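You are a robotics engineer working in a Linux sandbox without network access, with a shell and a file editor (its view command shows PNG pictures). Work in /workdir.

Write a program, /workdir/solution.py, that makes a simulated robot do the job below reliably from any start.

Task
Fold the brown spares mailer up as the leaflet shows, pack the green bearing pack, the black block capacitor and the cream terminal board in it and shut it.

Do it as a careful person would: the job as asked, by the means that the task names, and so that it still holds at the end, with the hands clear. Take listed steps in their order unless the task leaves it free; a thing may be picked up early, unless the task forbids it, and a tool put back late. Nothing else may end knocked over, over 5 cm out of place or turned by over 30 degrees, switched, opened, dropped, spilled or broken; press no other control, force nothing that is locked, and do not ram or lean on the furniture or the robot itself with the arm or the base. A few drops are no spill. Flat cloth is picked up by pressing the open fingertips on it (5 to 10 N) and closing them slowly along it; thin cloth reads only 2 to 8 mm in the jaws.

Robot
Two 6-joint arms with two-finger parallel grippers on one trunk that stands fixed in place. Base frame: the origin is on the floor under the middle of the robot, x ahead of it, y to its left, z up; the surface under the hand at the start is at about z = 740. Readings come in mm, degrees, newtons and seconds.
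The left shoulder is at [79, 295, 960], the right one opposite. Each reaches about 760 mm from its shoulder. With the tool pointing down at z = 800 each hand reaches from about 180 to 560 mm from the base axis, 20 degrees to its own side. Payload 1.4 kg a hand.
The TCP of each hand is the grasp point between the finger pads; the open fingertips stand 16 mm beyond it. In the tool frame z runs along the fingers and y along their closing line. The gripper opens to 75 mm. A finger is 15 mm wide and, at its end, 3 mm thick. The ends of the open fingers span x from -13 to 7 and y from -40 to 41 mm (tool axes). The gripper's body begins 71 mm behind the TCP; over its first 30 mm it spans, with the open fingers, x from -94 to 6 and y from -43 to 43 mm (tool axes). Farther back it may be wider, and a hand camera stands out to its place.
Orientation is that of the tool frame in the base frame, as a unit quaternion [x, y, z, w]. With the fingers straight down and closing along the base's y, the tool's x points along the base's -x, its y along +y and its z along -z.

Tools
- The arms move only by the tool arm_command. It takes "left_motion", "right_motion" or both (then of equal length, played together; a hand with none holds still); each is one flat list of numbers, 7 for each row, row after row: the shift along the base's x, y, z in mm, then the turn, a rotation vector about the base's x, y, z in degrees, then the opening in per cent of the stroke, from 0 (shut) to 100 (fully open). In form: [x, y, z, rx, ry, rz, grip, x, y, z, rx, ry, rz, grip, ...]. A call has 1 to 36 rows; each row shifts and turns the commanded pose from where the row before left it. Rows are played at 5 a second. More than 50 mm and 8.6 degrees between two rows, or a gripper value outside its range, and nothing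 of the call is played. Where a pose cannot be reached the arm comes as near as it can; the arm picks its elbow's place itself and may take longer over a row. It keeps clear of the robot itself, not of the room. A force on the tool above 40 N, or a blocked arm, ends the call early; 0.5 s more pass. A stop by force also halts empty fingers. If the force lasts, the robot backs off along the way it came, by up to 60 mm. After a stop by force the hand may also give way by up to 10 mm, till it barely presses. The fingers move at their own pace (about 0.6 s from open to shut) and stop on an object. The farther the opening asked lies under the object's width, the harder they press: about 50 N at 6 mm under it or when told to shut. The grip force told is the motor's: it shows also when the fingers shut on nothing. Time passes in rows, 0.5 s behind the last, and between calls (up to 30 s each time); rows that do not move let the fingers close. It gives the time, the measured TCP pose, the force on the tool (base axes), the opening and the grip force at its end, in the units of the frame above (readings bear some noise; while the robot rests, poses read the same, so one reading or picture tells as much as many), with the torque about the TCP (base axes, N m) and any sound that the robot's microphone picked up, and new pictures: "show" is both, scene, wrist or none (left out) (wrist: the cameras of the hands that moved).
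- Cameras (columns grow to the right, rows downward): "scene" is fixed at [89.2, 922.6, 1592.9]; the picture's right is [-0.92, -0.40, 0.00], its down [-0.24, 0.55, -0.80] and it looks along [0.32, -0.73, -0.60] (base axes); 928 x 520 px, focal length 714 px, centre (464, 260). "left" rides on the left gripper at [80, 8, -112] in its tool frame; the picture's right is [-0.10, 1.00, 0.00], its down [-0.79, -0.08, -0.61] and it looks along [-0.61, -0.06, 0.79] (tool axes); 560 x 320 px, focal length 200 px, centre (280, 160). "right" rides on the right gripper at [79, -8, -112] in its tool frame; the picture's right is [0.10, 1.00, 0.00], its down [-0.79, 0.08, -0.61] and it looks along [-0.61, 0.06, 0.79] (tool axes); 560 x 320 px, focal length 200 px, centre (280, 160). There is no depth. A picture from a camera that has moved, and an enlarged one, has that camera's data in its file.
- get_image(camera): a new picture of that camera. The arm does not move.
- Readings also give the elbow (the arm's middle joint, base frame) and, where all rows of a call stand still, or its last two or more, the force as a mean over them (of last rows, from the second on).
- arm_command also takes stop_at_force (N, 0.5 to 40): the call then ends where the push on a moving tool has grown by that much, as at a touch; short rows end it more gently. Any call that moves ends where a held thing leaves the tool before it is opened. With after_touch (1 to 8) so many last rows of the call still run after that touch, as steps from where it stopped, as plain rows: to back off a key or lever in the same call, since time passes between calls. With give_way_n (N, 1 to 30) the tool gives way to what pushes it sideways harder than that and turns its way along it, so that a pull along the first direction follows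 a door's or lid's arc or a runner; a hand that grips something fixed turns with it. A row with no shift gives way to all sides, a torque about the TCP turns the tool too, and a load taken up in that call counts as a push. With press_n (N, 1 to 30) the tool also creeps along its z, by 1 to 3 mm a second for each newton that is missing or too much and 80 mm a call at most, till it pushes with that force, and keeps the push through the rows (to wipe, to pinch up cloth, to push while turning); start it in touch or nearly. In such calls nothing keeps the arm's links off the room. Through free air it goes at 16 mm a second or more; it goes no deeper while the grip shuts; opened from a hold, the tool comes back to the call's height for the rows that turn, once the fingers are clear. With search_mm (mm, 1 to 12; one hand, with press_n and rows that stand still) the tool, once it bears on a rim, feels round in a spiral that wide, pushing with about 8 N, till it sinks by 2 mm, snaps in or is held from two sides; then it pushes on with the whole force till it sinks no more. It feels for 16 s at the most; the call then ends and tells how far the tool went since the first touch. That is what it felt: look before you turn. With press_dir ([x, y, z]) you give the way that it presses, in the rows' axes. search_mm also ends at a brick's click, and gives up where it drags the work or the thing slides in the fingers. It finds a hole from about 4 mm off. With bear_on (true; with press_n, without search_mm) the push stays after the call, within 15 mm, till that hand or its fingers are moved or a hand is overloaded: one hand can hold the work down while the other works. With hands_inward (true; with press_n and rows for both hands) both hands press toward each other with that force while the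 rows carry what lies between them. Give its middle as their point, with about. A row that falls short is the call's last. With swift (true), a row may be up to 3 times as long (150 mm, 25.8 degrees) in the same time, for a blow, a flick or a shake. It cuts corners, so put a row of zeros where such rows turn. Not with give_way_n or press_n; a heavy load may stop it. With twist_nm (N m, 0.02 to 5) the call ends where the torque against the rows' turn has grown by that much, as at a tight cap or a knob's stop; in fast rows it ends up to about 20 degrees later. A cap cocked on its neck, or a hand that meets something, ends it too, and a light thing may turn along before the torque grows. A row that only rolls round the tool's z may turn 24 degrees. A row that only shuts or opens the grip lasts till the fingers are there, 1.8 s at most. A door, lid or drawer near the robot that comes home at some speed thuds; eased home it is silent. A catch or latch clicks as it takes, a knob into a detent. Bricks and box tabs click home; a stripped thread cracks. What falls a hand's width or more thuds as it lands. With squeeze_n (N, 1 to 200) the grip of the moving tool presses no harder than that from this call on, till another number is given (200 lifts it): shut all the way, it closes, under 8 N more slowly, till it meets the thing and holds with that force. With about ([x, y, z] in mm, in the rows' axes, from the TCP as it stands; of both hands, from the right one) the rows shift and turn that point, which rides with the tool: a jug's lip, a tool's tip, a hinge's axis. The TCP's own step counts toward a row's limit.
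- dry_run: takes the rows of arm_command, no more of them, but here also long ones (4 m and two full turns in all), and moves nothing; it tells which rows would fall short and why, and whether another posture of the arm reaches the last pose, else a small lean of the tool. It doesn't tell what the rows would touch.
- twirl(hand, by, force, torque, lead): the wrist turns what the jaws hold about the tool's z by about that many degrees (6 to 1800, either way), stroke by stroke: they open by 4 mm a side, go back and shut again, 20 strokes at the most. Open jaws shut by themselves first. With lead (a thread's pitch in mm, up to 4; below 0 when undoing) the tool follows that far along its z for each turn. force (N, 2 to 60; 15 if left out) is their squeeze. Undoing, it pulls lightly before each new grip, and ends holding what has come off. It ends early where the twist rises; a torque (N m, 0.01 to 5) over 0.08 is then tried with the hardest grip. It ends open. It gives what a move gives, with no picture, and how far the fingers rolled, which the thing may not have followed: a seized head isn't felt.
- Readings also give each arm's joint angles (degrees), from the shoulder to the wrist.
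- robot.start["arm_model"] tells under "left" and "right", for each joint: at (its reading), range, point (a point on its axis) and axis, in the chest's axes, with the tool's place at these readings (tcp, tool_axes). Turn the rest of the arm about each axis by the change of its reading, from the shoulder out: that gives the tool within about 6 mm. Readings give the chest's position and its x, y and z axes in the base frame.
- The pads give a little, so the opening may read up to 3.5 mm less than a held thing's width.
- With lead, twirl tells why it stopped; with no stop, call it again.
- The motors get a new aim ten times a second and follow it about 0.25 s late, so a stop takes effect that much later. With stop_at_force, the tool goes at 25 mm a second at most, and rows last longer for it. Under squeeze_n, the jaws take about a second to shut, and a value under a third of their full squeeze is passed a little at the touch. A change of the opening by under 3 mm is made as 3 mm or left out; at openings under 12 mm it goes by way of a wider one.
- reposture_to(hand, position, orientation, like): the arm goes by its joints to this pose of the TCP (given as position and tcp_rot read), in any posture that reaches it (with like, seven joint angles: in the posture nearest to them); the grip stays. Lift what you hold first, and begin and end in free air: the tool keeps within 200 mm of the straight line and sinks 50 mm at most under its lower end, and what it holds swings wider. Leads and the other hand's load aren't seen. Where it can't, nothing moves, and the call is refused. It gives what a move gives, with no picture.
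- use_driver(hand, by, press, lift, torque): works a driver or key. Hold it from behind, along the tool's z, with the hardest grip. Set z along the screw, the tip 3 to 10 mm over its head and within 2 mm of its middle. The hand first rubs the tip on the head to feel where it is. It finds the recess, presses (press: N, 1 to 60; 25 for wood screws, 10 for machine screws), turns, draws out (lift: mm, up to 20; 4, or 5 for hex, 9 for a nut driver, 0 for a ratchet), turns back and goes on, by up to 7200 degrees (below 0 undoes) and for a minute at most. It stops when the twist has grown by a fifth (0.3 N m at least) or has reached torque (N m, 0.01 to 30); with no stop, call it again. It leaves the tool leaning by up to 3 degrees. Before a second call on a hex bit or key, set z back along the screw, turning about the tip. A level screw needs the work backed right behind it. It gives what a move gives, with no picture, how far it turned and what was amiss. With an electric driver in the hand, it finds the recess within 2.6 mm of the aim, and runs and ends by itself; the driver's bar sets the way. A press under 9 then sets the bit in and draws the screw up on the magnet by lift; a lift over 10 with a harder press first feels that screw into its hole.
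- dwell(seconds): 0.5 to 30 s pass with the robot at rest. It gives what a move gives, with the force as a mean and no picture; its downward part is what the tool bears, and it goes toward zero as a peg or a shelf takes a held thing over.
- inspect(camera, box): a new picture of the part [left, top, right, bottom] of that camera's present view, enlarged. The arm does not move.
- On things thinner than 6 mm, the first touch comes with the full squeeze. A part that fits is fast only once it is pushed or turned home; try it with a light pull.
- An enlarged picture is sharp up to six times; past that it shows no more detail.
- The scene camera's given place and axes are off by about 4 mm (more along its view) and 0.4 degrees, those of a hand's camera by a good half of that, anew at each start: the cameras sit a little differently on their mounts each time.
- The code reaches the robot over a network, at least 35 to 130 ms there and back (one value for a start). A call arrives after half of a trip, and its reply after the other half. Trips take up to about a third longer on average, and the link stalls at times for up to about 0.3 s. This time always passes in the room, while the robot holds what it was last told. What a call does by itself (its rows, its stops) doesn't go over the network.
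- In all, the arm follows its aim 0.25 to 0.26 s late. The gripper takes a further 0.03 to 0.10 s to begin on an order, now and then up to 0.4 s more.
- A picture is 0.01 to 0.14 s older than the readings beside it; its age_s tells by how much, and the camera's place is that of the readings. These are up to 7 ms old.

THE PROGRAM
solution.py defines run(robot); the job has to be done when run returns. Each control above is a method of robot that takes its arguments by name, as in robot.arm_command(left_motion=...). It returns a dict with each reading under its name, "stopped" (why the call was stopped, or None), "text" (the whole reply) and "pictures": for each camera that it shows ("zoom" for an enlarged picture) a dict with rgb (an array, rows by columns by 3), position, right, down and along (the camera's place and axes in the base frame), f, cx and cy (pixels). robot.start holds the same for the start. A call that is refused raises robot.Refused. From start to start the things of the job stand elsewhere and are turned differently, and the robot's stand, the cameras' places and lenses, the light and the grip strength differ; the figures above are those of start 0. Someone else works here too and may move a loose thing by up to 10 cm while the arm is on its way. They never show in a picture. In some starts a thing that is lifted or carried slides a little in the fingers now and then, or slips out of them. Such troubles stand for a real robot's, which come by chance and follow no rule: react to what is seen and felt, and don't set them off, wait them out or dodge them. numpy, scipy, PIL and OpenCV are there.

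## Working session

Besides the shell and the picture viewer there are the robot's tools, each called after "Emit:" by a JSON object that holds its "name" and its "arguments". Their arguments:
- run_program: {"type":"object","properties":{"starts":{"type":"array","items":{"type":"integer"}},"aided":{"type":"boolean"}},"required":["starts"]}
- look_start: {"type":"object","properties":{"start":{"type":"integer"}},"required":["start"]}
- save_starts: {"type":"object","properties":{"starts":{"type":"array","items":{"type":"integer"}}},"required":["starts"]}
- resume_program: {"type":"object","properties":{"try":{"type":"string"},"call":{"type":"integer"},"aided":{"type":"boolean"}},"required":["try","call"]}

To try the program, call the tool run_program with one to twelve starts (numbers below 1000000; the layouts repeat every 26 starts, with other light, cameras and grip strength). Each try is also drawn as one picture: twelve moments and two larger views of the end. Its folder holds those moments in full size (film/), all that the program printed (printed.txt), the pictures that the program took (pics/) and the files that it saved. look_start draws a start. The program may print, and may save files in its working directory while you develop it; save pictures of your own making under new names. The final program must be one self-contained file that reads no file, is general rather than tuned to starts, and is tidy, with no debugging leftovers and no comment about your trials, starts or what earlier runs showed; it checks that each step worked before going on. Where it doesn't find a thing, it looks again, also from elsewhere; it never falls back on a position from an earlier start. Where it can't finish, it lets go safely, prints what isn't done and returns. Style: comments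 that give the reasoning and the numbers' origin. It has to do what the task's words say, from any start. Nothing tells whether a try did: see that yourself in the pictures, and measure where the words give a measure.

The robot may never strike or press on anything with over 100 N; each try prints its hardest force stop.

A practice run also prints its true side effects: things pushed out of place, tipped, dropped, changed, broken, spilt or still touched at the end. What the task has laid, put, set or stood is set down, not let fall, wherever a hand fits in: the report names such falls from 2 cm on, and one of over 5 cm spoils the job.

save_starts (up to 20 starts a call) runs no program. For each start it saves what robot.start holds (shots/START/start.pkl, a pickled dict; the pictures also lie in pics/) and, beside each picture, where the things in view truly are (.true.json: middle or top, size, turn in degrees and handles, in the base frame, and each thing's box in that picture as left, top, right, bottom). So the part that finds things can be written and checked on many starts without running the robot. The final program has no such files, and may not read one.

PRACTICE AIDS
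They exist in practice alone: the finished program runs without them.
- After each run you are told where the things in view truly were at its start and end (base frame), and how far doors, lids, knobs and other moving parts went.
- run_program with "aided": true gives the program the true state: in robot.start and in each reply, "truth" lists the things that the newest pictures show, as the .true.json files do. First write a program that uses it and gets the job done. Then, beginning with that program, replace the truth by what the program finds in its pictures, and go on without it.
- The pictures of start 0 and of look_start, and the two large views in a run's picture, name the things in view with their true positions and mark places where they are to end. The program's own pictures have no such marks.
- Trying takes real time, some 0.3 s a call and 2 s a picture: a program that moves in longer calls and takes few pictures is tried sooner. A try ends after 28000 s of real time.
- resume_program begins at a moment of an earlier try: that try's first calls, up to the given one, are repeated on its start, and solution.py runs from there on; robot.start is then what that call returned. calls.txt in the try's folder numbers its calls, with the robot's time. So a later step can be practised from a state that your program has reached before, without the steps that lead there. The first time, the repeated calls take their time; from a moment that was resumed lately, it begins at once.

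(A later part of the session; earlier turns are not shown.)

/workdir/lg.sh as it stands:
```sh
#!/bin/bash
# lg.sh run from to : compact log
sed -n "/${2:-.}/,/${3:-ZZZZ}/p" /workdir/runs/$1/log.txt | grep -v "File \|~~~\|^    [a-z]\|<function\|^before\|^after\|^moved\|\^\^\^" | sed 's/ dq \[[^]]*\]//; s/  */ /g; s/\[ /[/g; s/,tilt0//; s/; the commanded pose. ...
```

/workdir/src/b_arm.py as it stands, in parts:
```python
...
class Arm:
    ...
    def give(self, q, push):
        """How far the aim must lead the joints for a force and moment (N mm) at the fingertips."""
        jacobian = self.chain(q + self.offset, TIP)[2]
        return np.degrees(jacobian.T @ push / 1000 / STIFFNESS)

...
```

View /workdir/tmp/m.png

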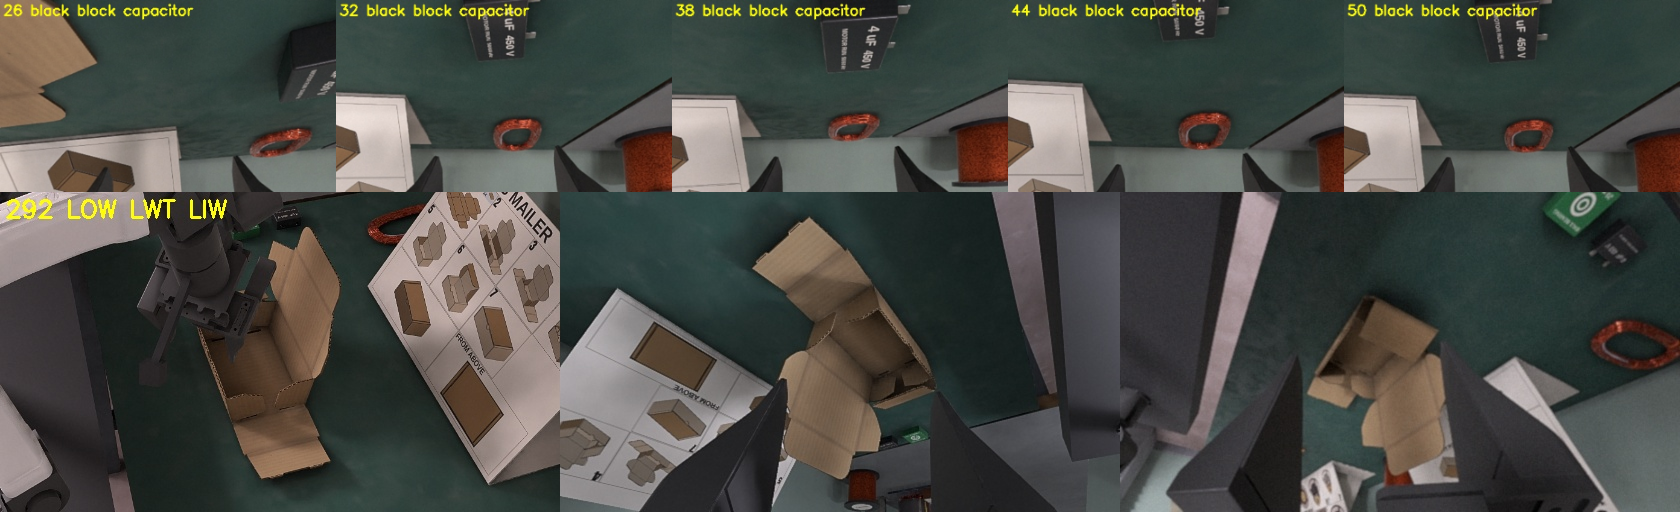

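```bash
cd /workdir
cat mock/sim.py mock/go.py mock/view.py
```

```text
# my own rough physics stand-in (development only): checks paths for reach, collisions and jams
import mujoco,numpy as np,pickle,cv2,sys
from scipy.spatial.transform import Rotation as Rot
from scipy.spatial import ConvexHull
exec(open('/workdir/exp/base.py').read().split('class Rig')[0]); exec(open('/workdir/exp/kin.py').read())
CAL18={'left':([0.15,1.34,-0.84,-4.78,1.45,-2.22],[-22.5,-1.44,5.5]),'right':([-0.84,-0.01,0.63,1.57,0.31,0.26],[5.5,4.16,0.71])}
S=lambda v:' '.join('%.6g'%x for x in np.ravel(v))
def box(x0,x1,y0,y1): return [(x0,y0),(x1,y0),(x1,y1),(x0,y1)]
def panels():
    P={'base':(None,None,None,0,[box(-79.2,79.2,-56.5,56.5)]+[box(s*79.2,s*84,a,b) for s in(1,-1) for a,b in((-56.5,-41.4),(-17.8,17.8),(41.4,56.5))]+[box(s*84,s*88.4,-56.5,56.5) for s in(1,-1)]),
       'front wall':('base',(0,-56.5),(-1,0),170,[box(-85,85,-114.3,-56.5)]),'back wall':('base',(0,56.5),(1,0),170,[box(-85,85,56.5,114.5)]),
       'lid':('back wall',(0,114.5),(1,0),154,[box(-77,77,114.5,224)]),'tuck':('lid',(0,224),(1,0),145,[[(-72.3,224),(72.3,224),(72.3,254),(65.9,269.6),(50.3,276),(-50.3,276),(-65.9,269.6),(-72.3,254)]])}
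    for s,n in((1,'right '),(-1,'left ')):
        m=lambda L,t=1:[(s*x,t*y) for x,y in L]
        ear=[(85,60),(133.3,60),(137.3,64),(137.3,96.4),(112.5,110.4),(85,112.4)]
        P[n+'front ear']=('front wall',(s*85,-80),(0,-s),52,[m(ear,-1)]); P[n+'back ear']=('back wall',(s*85,80),(0,-s),52,[m(ear)])
        P[n+'outer wall']=('base',(s*88.4,0),(0,-s),116,[m(box(88.4,146.3,-57.9,57.9))]); P[n+'wall top']=(n+'outer wall',(s*146.3,0),(0,-s),106,[m(box(146.3,153.1,-54,54))])
        P[n+'inner wall']=(n+'wall top',(s*153.1,0),(0,-s),108,[m([(153.1,-54),(209,-50.8),(209,50.8),(153.1,54)])]+[m([(209,19),(212,21),(212,38.5),(209,40.5)],t) for t in(1,-1)])
        P[n+'lid wing']=('lid',(s*77,170),(0,-s),100,[m([(77,117.3),(85,118.8),(93,122.5),(101,128.5),(109,138),(125.8,163.5),(125.8,200.5),(77,217.5)])])
    return P
SEC=[(16,-8,2.5),(-15,-32,7),(-43,-61,19),(-53,-95,23),(-64,-95,24)]
class Refused(Exception): pass
class Mock:
    Refused=Refused
    def __init__(s,blank=(400,0,-90),edge=335,items=(),cal=CAL18,start=18,K=1.1,mu=.85,angles={},mt=.9,rigid=False):
        R={'front wall':89.5,'back wall':89,**{a+b:v for a in('left ','right ') for b,v in(('front ear',89.5),('back ear',89.5),('outer wall',89.6),('wall top',86),('inner wall',94))}} if rigid else {}; angles=R|angles
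        st=pickle.load(open(f'/workdir/shots/{start}/start.pkl','rb')); s.cal=cal; s.edge=edge; s.K={h:Kin(st,h) for h in cal}; s.P=panels(); s.V={}; A=[]
        def mesh(name,V,ex,mass=0):
            V=np.array(V,float)/1000; s.V[name]=V; A.append(f'<mesh name="{name}" vertex="{S(V)}"/>'); return f'<geom name="{name}" type="mesh" mesh="{name}" mass="{mass}" {ex}/>'
        def blk(x,y,z): return [(a,b,c) for a in x for b in y for c in z]
        def cyl(a,b,r):
            a,b=np.array(a,float),np.array(b,float); Q=tool(b-a,[.3,.9,.1]); return [e+r*(Q[:,0]*np.cos(t)+Q[:,1]*np.sin(t)) for e in(a,b) for t in np.arange(10)*np.pi/5]
        X=mesh('table',blk((edge,1000),(-800,800),(715,740)),f'friction="{mt}" contype="1" conaffinity="30"')
        X+=mesh('stand',blk((-60,170),(-450,450),(800,870)),'contype="32" conaffinity="14"')
        def panel(n):
            par,pv,ax,L,G=s.P[n]; x=f'<body name="{n}"'+(f' pos="{S([blank[0]/1e3,blank[1]/1e3,.7415])}" euler="0 0 {blank[2]}"><freejoint name="base"/>' if not par else f'><joint name="{n}" pos="{S([pv[0]/1e3,pv[1]/1e3,0])}" axis="{S([*ax,0])}" range="-100 172" stiffness="{K*L/1e3}" damping="{L*4e-5}" armature="2e-5"/>')
            for i,g in enumerate(G): x+=mesh(f'{n}#{i}',[(a,b,z) for a,b in g for z in(-1.5,1.5)],'friction=".5" contype="2" conaffinity="31"',ConvexHull(g).volume*5e-7)
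            return x+''.join(panel(c) for c in s.P if s.P[c][0]==n)+'</body>'
        X+=panel('base'); s.items=[]
        for n,sz,(x,y,yaw) in items:
            s.items.append((n,sz)); X+=f'<body name="{n}" pos="{S([x/1e3,y/1e3,.743+sz[2]/2e3])}" euler="0 0 {yaw}"><freejoint/>'+mesh(n,blk(*[(-v/2,v/2) for v in sz]),'friction=".6" contype="16" conaffinity="31"',.05)+'</body>'
        act=''
        for h,bit in(('left',4),('right',8)):
            k=s.K[h]; ex=f'friction="{mu}" contype="{bit}" conaffinity="{31-bit}"'; T=lambda V:[k.p0+k.R0@v for v in np.array(V,float)]; pt=k.pt; w=k.p0+k.R0@[-44.5,0,-166]
            geo=[[],[cyl(pt[1],pt[2],32)],[cyl(pt[2],pt[3],30)],[cyl(pt[3]-k.ax[3]*38,pt[3]+k.ax[3]*38,34),cyl(pt[3]+(pt[4]-w),pt[4],25),cyl(w+unit(pt[4]-w)*32,w+unit(pt[4]-w)*95,30)],[cyl(w+k.R0[:,2]*20,w-k.R0[:,2]*28,30)],
                 [T(blk((-97,4),(-40,40),(-88,-64))),T(cyl((-44.5,0,-88),(-44.5,0,-145),29)),T(blk((-17,72),(-5,5),(-126,-116))),T([(83+a,b,-118+c) for a,c in((16,0),(-16,0),(0,16),(0,-16)) for b in(-20,20)])]]
            for j in range(6):
                X+=f'<body name="{h}{j}" gravcomp="1"'+(f' pos="{S(np.array(cal[h][1])/1e3)}"' if j==0 else '')+f'><inertial pos="{S(pt[min(j+1,5)]/1e3)}" mass=".3" diaginertia=".001 .001 .001"/><joint name="{h}{j}" pos="{S(pt[j]/1e3)}" axis="{S(k.ax[j])}" damping="{[9,9,7,1.2,1,.8][j]}" armature=".02" frictionloss="{[.42,1.9,1.05,.15,.13,.12][j]}" solimpfriction=".999 .9999 .001" solreffriction=".004 1"/>'
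                X+=''.join(mesh(f'{h} {["","upper","fore","wrist","motor","body"][j]}#{i}' if j<5 else f'{h} {["body","motor5","stalk","camera"][i]}',g,ex) for i,g in enumerate(geo[j]))
                act+=f'<position joint="{h}{j}" kp="{[80,80,80,10,10,10][j]}"/>'
            for f in(1,-1):
                X+=f'<body gravcomp="1"><inertial pos="{S(k.p0/1e3)}" mass=".03" diaginertia="1e-5 1e-5 1e-5"/><joint name="{h}f{f}" type="slide" axis="{S(k.R0[:,1]*f)}" range="0 .0375" armature="1" damping="150"/>'
                for i in range(4): X+=mesh(f'{h} {"tip" if i==0 else "finger"}#{f}{i}',T([(x,f*y,z) for z,xb,t in SEC[i:i+2] for x in(5,xb) for y in(0,t)]),ex)
                X+='</body>'
            X+='</body>'*6; act+=f'<position joint="{h}f1" kp="30000" forcerange="-100 100"/>'
        ex=''.join(f'<exclude body1="{a} outer wall" body2="{b} wall"/>' for a in('left','right') for b in('front','back'))
        eq=''.join(f'<joint joint1="{h}f1" joint2="{h}f-1" solref=".004 1"/>' for h in cal)+''.join(f'<joint joint1="{n}" polycoef="{np.radians(v)} 0 0 0 0" solref=".004 1" solimp=".99 .999 .001"/>' for n,v in R.items())
        s.m=m=mujoco.MjModel.from_xml_string(f'<mujoco><option timestep=".002" integrator="implicitfast" cone="elliptic" impratio="20"/><default><geom solref=".004 1" solimp=".99 .999 .001"/></default><asset>{"".join(A)}</asset><worldbody>{X}</worldbody><equality>{eq}</equality><actuator>{act}</actuator></mujoco>')
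        s.d=d=mujoco.MjData(m); s.H=[n for n in s.P if n!='base']; s.hq=np.array([m.joint(n).qposadr[0] for n in s.H]); s.aq={h:m.joint(h+'0').qposadr[0] for h in cal}
        s.hj=np.array([m.joint(n).id for n in s.H]); s.M=np.array([s.P[n][3]*K/1e3 for n in s.H]); s.rest=np.array([angles.get(n,0.) for n in s.H],float); s.hi=s.rest/.57+12; s.lo=s.rest-12; s.crept=s.rest*.1; d.qpos[s.hq]=np.radians(s.rest)
        s.qc={h:s.K[h].q0.copy() for h in cal}; s.cmd={h:s.K[h].fk(s.qc[h]) for h in cal}; s.g={h:75. for h in cal}; s.gs=dict(s.g); s.sq={h:50 for h in cal}
        for h in cal: d.qpos[s.aq[h]:s.aq[h]+6]=np.radians(cal[h][0]); d.qpos[s.aq[h]+6:s.aq[h]+8]=.0375
        s.trace=None; s.film=[]; s.hits={}; s.n=0; s.run(.3,s.qc); s.start=dict(st)|s.read()
    def run(s,T,q1):
        m,d=s.m,s.d; q0=dict(s.qc); n=int(round(T/.02)); f=np.zeros(6)
        for i in range(1,n+1):
            for a,h in enumerate(('left','right')):
                d.ctrl[7*a:7*a+6]=np.radians(q0[h]+(q1[h]-q0[h])*i/n+s.cal[h][0]-s.K[h].q0+[0,.25,-.05,.15,0,0])
                s.gs[h]+=np.clip(s.g[h]-s.gs[h],-2.5,2.5); d.ctrl[7*a+6]=(s.gs[h]-(3 if s.gs[h]==0 else 0))/2e3; m.actuator_forcerange[7*a+6]=[-2*min(50,s.sq[h]),100]
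            t=np.degrees(d.qpos[s.hq]); up=np.maximum(0,t-s.hi); dn=np.maximum(0,s.lo-t); cr=np.where(np.abs(t-s.rest)>12,np.maximum(0,.2*np.abs(t-s.rest)-s.crept),0)*.02/7; s.crept+=cr
            s.rest+=.57*(up-dn)+np.sign(t-s.rest)*cr; s.hi+=up-dn; s.lo=np.where(dn>0,s.lo-dn,np.where(up+cr>0,np.minimum(s.rest-12,t),s.lo)); m.qpos_spring[s.hq]=np.radians(s.rest); m.jnt_stiffness[s.hj]=s.M*(1+s.hi/1000)/np.radians(np.maximum(np.maximum(18,7+.43*s.hi),np.abs(t-s.rest)))
            mujoco.mj_step(m,d,10)
            if i%2==0:
                F={}
                for c in range(d.ncon):
                    a,b=sorted(m.geom(int(g)).name.split('#')[0] for g in d.contact[c].geom)
                    if any(x.split()[-1] in('tip','finger','body','motor','motor5','stalk','camera','wrist','fore','upper') for x in(a,b)): mujoco.mj_contactForce(m,d,c,f); F[a,b]=F.get((a,b),0)+f[0]
                for k,v in F.items(): s.hits[k]=max(s.hits.get(k,0),v)
        if s.trace=='lid':
            o=[]
            for c in range(d.ncon):
                N=[m.geom(int(g)).name.split('#')[0] for g in d.contact[c].geom]
                if 'table' in N or not any(n in('lid','tuck','left lid wing','right lid wing') for n in N): continue
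                n=[n for n in N if n in('lid','tuck','left lid wing','right lid wing')][0]; b=d.body(n); B=b.xmat.reshape(3,3); mujoco.mj_contactForce(m,d,c,f); Fw=d.contact[c].frame.reshape(3,3).T@f[:3]*(1 if N[1]==n else -1)
                if f[0]>.05: o.append(f"{n}/{[x for x in N if x!=n][0]} at {B.T@(d.contact[c].pos-b.xpos)*1e3} F {B.T@Fw}")
            print('    f%d'%len(s.film),'lid %.0f tuck %.0f gap %.1f'%(*(np.degrees(d.qpos[m.joint(n).qposadr[0]]) for n in('lid','tuck')),d.qpos[s.aq['right']+6]*2e3),*o)
        elif s.trace:
            h=s.trace; a=s.aq[h]; p,R=s.K[h].fk(np.degrees(d.qpos[a:a+6])+s.K[h].q0); b=d.body('base'); B=b.xmat.reshape(3,3)
            print('    f%d'%len(s.film),B.T@(p+R[:,2]*16+s.cal[h][1]-b.xpos*1e3)+[0,0,1.5],' '.join(f'{a}/{b} {v:.0f}' for (a,b),v in F.items()).replace('right ','R').replace('left ','L'))
        s.qc=dict(q1); s.film.append((s.n,d.qpos.copy()))
    def read(s):
        d=s.d; r={'t':d.time,'stopped':None,'text':'t: 0'}
        for h in s.K:
            a=s.aq[h]; q=np.degrees(d.qpos[a:a+6])+s.K[h].q0-s.cal[h][0]; p,R=s.K[h].fk(q)
            r|={h+'_position':p.round(1),h+'_tcp_rot':Rot.from_matrix(R).as_quat(),h+'_joint angles':np.insert(q,2,0).round(1),h+'_finger_gap':round(d.qpos[a+6]*2e3,1),h+'_wrist_force':np.zeros(3),h+'_grip_force':abs(d.actuator_force[6+7*(h=='right')])/2}
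        def body(n): b=d.body(n); R=b.xmat.reshape(3,3); return {'centre':b.xpos*1e3,'yaw':np.degrees(np.arctan2(R[1,0],R[0,0])),'tilt':np.degrees(np.arccos(min(1,R[2,2])))}
        r['truth']=[{'name':'brown spares mailer'}|body('base')]+[{'name':'brown spares mailer '+n,'now':np.degrees(d.qpos[i])} for n,i in zip(s.H,s.hq)]+[{'name':n,'size':sz}|body(n) for n,sz in s.items]
        return r
    def arm_command(s,left_motion=None,right_motion=None,squeeze_n=None,**k):
        M={h:np.reshape(v,(-1,7)) for h,v in(('left',left_motion),('right',right_motion)) if v is not None}; s.n+=1
        for h,v in M.items():
            if len(v)>36 or np.linalg.norm(v[:,:3],axis=1).max()>50 or np.linalg.norm(v[:,3:6],axis=1).max()>8.6: raise Refused('row too long')
            if squeeze_n: s.sq[h]=squeeze_n
        for i in range(len(next(iter(M.values())))):
            q=dict(s.qc)
            for h,v in M.items():
                s.cmd[h]=(s.cmd[h][0]+v[i,:3],rv(v[i,3:6])@s.cmd[h][1]); q[h],e=s.K[h].ik(*s.cmd[h],q[h]); s.g[h]=v[i,6]*.75
                if e>1: print('MOCK: row short',h,e)
            s.run(.2,q)
        s.run(.5,s.qc); return s.read()
    def dwell(s,seconds): s.n+=1; s.run(seconds,s.qc); return s.read()
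    def get_image(s,**k): s.n+=1; return s.read()
    def report(s):
        o=', '.join(f"{a}/{b} {v:.0f}".replace('right ','R').replace('left ','L') for (a,b),v in sorted(s.hits.items()) if v>.25); s.hits={}; return o
    def draw(s,qpos,eye,at,W=400,H=300,f=620):
        d=mujoco.MjData(s.m); d.qpos[:]=qpos; mujoco.mj_kinematics(s.m,d); al=unit(np.subtract(at,eye)); rt=unit(np.cross(al,[0,0,1.])); C=np.c_[rt,np.cross(al,rt),al]
        im=np.full((H,W,3),200,'u1'); Z=np.zeros((H,W),'f4'); uu,vv=np.meshgrid((np.arange(W)-W/2)/f,(np.arange(H)-H/2)/f)
        for n,V in s.V.items():
            b=s.m.geom(n).bodyid[0]; X=((V@d.xmat[b].reshape(3,3).T+d.xpos[b])*1e3)
            if n=='table': X[:,1]=np.clip(X[:,1],at[1]-300,at[1]+300); X[:,0]=np.clip(X[:,0],0,at[0]+300)
            X=(X-eye)@C
            if X[:,2].min()<40 or any(w in n for w in('upper','fore','wrist','motor','stand')): continue
            col=np.array((90,110,60) if n=='table' else (110,160,210) if n.split('#')[0] in s.P else (170,110,110) if n[:5]=='left ' else (120,120,170) if n[:5]=='right' else (60,220,60)); h=ConvexHull(X); uv=X[:,:2]/X[:,2:]*f+[W/2,H/2]
            for t,e in zip(h.simplices,h.equations):
                if e[3]<=0: continue
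                k=np.zeros((H,W),'u1'); cv2.fillConvexPoly(k,np.round(uv[t]*16).astype('i4'),1,8,4); k=np.nonzero(k); z=np.minimum(-(e[0]*uu[k]+e[1]*vv[k]+e[2])/e[3],1/X[t,2].min()); w=z>Z[k]; k=(k[0][w],k[1][w]); Z[k]=z[w]; im[k]=col*(.7+.4*(e[:3]@unit([-.4,-.7,-.5])))
        return im
    def sheet(s,idx,eye,at,name='/workdir/tmp/m.png',cols=3):
        I=[cv2.putText(s.draw(s.film[i][1],np.array(eye,float),at),f'{i} c{s.film[i][0]}',(3,14),0,.5,(0,0,0)) for i in idx]; I+=[I[0]*0]*(-len(I)%cols)
        cv2.imwrite(name,np.vstack([np.hstack(I[i:i+cols]) for i in range(0,len(I),cols)]))
# go.py "Mock args" [film indices] [eye] : run solution.py on my mock
import sys,time,traceback
exec(open('/workdir/mock/sim.py').read())
G={}; exec(compile(open(sys.argv[2] if len(sys.argv)>2 else '/workdir/solution.py').read(),'solution.py','exec'),G)
m=eval('Mock('+sys.argv[1]+')'); t=time.time()
try: G['run'](m)
except Exception: print(''.join(traceback.format_exc().splitlines(True)[-7:]))
print('wall %.0f s, film %d'%(time.time()-t,len(m.film))); pickle.dump(m.film,open('/workdir/tmp/film.pkl','wb')); open('/workdir/tmp/args','w').write(sys.argv[1])
# view.py "indices" "eye offset" 
import sys
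exec(open('/workdir/mock/sim.py').read())
m=eval('Mock('+open('/workdir/tmp/args').read()+')'); m.film=pickle.load(open('/workdir/tmp/film.pkl','rb')); idx=list(eval(sys.argv[1]))
at=m.film[idx[0]][1][:3]*1e3+[0,0,50]; m.sheet(idx,at+(eval(sys.argv[2]) if len(sys.argv)>2 else (-450,-300,380)),at,cols=min(3,len(idx)))
```

```bash
cd /workdir; ls; wc -l src/*.py t/a.py; cat b.sh; cat t/a.py; cat src/dev.py
```

```text
__pycache__
b.sh
exp
lg.sh
m.py
mk.sh
mock
pics
runs
shots
solution.py
src
start0
t
tmp
zm.py
    81 src/a_base.py
   343 src/b_arm.py
   122 src/c_mailer.py
   396 src/d_sight.py
   102 src/dev.py
   196 src/f_watch.py
   281 src/g_parts.py
   130 src/h_place.py
   529 src/m_job.py
    11 t/a.py
  2191 total
#!/bin/bash
# b.sh main.py : build a development solution.py
cd /workdir; cat src/[a-z]_*.py src/dev.py $1 > solution.py
def resync(job):
    job.retreat()
    for a in job.arms: print('before',a.aim-a.q)
    job.astray=True; job.retreat()
    for a in job.arms: print('after',a.aim-a.q)
    job.stand_by(LOOKOUTS[1]); job.stand_by()
    for a in job.arms: print('moved',a.aim-a.q)
def run(robot):
    job=Job(Counted(robot))
    guarded(job,['set_out',lambda:save(job,'placed'),'walls','sides','pack',lambda:save(job,'packed'),'flaps','shut'])
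    guarded(job,[lambda:resync(job)])

# ======== development only
import pickle, sys, traceback, builtins, time
np.set_printoptions(precision=1, suppress=True, linewidth=200)
def print(*a,**k):
    with open('log.txt','a') as f: builtins.print(*a,**k,file=f)
class Counted:
    def __init__(s,robot,n=0): s.robot=robot; s.n=n; s.start=robot.start; s.Refused=robot.Refused; s.T={}; s.told={}; s.gauge=np.zeros(2); s.eat(robot.start)
    def eat(s,r):
        s.seen=set()
        for t in r.get('truth') or []: n=t['name'].replace('brown spares mailer ','').replace(' flap',''); s.T[n]=t; s.seen.add(n)
    def __getattr__(s,k):
        if k.startswith('_'): raise AttributeError(k)
        f=getattr(s.robot,k)
        def call(**kw):
            s.n+=1; r=f(**kw); s.eat(r)
            for l in r['text'].split('\n'):
                if l=='taken' or 'cx and cy' in l or 'stops so far' in l: continue
                if ':' not in l or 'reach' in l or 'stop' in l or 'sound' in l or 'heard' in l: print('  !!',s.n,l[:260])
            return r
        return call
def short(n): return ''.join(w[0] for w in n.split()).upper() if ' ' in n else n
def true_box(job):
    T=job.robot.T; m=T['brown spares mailer']; b=Mailer(m['centre'][:2]+job.robot.gauge,m['yaw']); b.angles|={n:T[n]['now'] for n in b.angles if n in T}; return b
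def tell(job,tag=''):
    rb=job.robot; T=rb.T
    if 'brown spares mailer' not in T: return print(f"[{tag}] c{rb.n} t{job.reply['t']:.0f}")
    m=T['brown spares mailer']; b=true_box(job); new={n:t['now'] for n,t in sorted(T.items()) if 'now' in t and n in rb.seen and abs(t['now']-rb.told.get(n,0))>1.4}; rb.told|=new
    print(f"[{tag}] c{rb.n} t{job.reply['t']:.0f} box({b.centre[0]:.0f},{b.centre[1]:.0f},{m['yaw']:.0f},tilt{m['tilt']:.0f})",' '.join(f"{short(n)}{v:.0f}" for n,v in new.items()))
    for p in job.parts:
        if p.name in rb.seen:
            t=T[p.name]; c=np.array(t['centre'])+[*rb.gauge,0]
            if np.linalg.norm(c-rb.told.get(p.name,0))>2.5:
                f=b.frame(job.right); rb.told[p.name]=c; print('     ',p.name[:5],c,'yaw',t['yaw'],'in box',f.axes.T@(c-f.origin),'%.0f tilt %.0f'%(wrap(t['yaw']-b.yaw),t['tilt']))
_vi=View.__init__
def _vinit(self,picture,*a,**k):
    _vi(self,picture,*a,**k); self.args=({k:picture[k] for k in('f','cx','cy')}|{'png':cv2.imencode('.png',picture['rgb'][...,::-1])[1]},copy.deepcopy(a),k)
View.__init__=_vinit
def freeze(o):
    if type(o) in(Arm,Mailer,Part,Table): return ('obj',type(o).__name__,o.__dict__)
    if type(o) is View: return ('view',o.args,o.position,o.axes,o.cast)
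    if type(o) is dict: return {k:freeze(v) for k,v in o.items()}
    if type(o) is list: return [freeze(v) for v in o]
    return o
def thaw(o):
    if type(o) is tuple and o and isinstance(o[0],str) and o[0]=='obj': c=globals()[o[1]]; n=c.__new__(c); n.__dict__=o[2]; return n
    if type(o) is tuple and o and isinstance(o[0],str) and o[0]=='view':
        p,a,k=o[1]; v=View(p|{'rgb':cv2.imdecode(p['png'],1)[...,::-1]},*a,**k); v.position,v.axes=o[2:4]; return v
    if type(o) is dict: return {k:thaw(v) for k,v in o.items()}
    if type(o) is list: return [thaw(v) for v in o]
    return o
def record(job,kind,views,**more):
    aided='brown spares mailer' in job.robot.T
    pickle.dump(freeze(dict(views=list(views),box=job.box,parts=job.parts,true=true_box(job) if aided else None,T=job.robot.T,gauge=job.robot.gauge,**more)),open(f'{kind}{job.robot.n:03d}.pkl','wb'))
def shot(job,views,tag):
    I=[cv2.resize(cv2.imdecode(v.args[0]['png'],1),(560,320)) for v in views]
    cv2.imwrite(f'z{job.robot.n:03d}.jpg',cv2.putText(np.hstack(I),f'{job.robot.n} {tag}',(5,25),0,.8,(0,255,255),2))
def differ(b,t): return f"d({b.centre[0]-t.centre[0]:.1f},{b.centre[1]-t.centre[1]:.1f},{wrap(b.yaw-t.yaw):.1f}) "+' '.join(f'{short(n)}{b.angles[n]-t.angles[n]:+.0f}' for n in NAMES if abs(b.angles[n]-t.angles[n])>2.5)
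def looked(job,views,expected,loose,share,box):
    record(job,'look',views,expected=expected,loose=loose,found=box); tag=' '.join(map(short,expected)); job.robot.seen=set(job.robot.T); tell(job,'look '+tag); shot(job,views,tag)
    print(f'      share {share:.2f}',f'({box.centre[0]:.0f},{box.centre[1]:.0f},{box.yaw:.0f})',' '.join(f'{short(n)}{box.angles[n]:.0f}' for n in dict.fromkeys([*expected,*loose])),'|',differ(box,true_box(job)) if 'brown spares mailer' in job.robot.T else '')
Job.looked=looked
def save(job,name):
    job.play(); rb=job.robot
    pickle.dump((rb.n,rb.T,rb.gauge,freeze({k:v for k,v in job.__dict__.items() if k not in('robot','arms','reply')})),open(name+'.pkl','wb')); print('CHECKPOINT',name,'call',rb.n)
def load(robot,name,run):
    n,T,g,d=pickle.load(open(f'/workdir/runs/{run}/{name}.pkl','rb'))
    job=Job.__new__(Job); job.__dict__=thaw(d); job.robot=Counted(robot,n); job.robot.T=T|job.robot.T; job.robot.gauge=g; job.reply=robot.start; job.arms=(job.left,job.right); return job
def probe(job,arm,tag='',pic=()):
    job.play()
    if pic and 'brown spares mailer' in job.robot.T:
        I=[]; seen=set()
        for cam in pic: I.append(cv2.resize(job.robot.get_image(camera=cam)['pictures'][cam]['rgb'][...,::-1],(560,320))); seen|=job.robot.seen
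        job.robot.seen=seen; cv2.imwrite(f'z{job.robot.n:03d}.jpg',cv2.putText(np.hstack(I),f'{job.robot.n} {tag}',(5,25),0,.8,(0,255,255),2))
    tell(job,tag); a=arm; f=job.box.frame(a)
    J=a.chain(a.q+a.offset,TIP)[2]; lag=np.where(a.heading>0,a.friction[1],a.friction[0])*(a.heading!=0)
    tau=np.radians(a.aim-a.q-lag)*STIFFNESS; w=1/(STIFFNESS*np.abs(FRICTION).mean(0)); F=np.linalg.lstsq(J[:3].T/1000*w[:,None],tau*w,rcond=None)[0]
    print('     ',a.name[0],'tip',f.axes.T@(a.pose()[0]-f.origin),'miss',f.axes.T@a.miss(),'F',f.axes.T@F,'dq',a.wanted-a.q,'gap',a.opening)
Job.probe=probe
_cal=Job.calibrate
def calibrate(job):
    views=_cal(job); T=job.robot.T
    if 'brown spares mailer' in T: m=T['brown spares mailer']; job.robot.gauge=job.box.centre-m['centre'][:2]; print('gauge',job.robot.gauge,job.box.yaw-m['yaw'])
    job.robot.seen=set(T); tell(job,'calibrated'); record(job,'survey',views); return views
Job.calibrate=calibrate
_spot=Job.spot
def spot(job,part,views,guesses,*a,**k):
    record(job,'spot'+part.name[0],views if len(views)<8 else [],guesses=[np.array(g) for g in guesses]); ok=_spot(job,part,views,guesses,*a,**k)
    if len(views)==1: shot(job,views,part.name)
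    if part.name in job.robot.T and ok: t=job.robot.T[part.name]; print('      err',part.centre-job.robot.gauge-t['centre'][:2],wrap(part.yaw-t['yaw'],dict(g=90,b=360,c=180)[part.name[0]]))
    return ok
Job.spot=spot
_flat=Job.look_flat
def look_flat(job): _flat(job); job.robot.seen=set(job.robot.T); tell(job,'flat')
Job.look_flat=look_flat
def guarded(job,steps):
    try:
        for name in steps: t=time.process_time(); (getattr(job,name) if isinstance(name,str) else name)(); print(f'== {name} done, cpu {time.process_time()-t:.0f}')
    except Exception:
        print(traceback.format_exc()); builtins.print('FAILED',traceback.format_exc()[-200:])
        for a in job.arms: a.rows=[]
        job.probe(job.right,'failed',['scene','left','right'])
```

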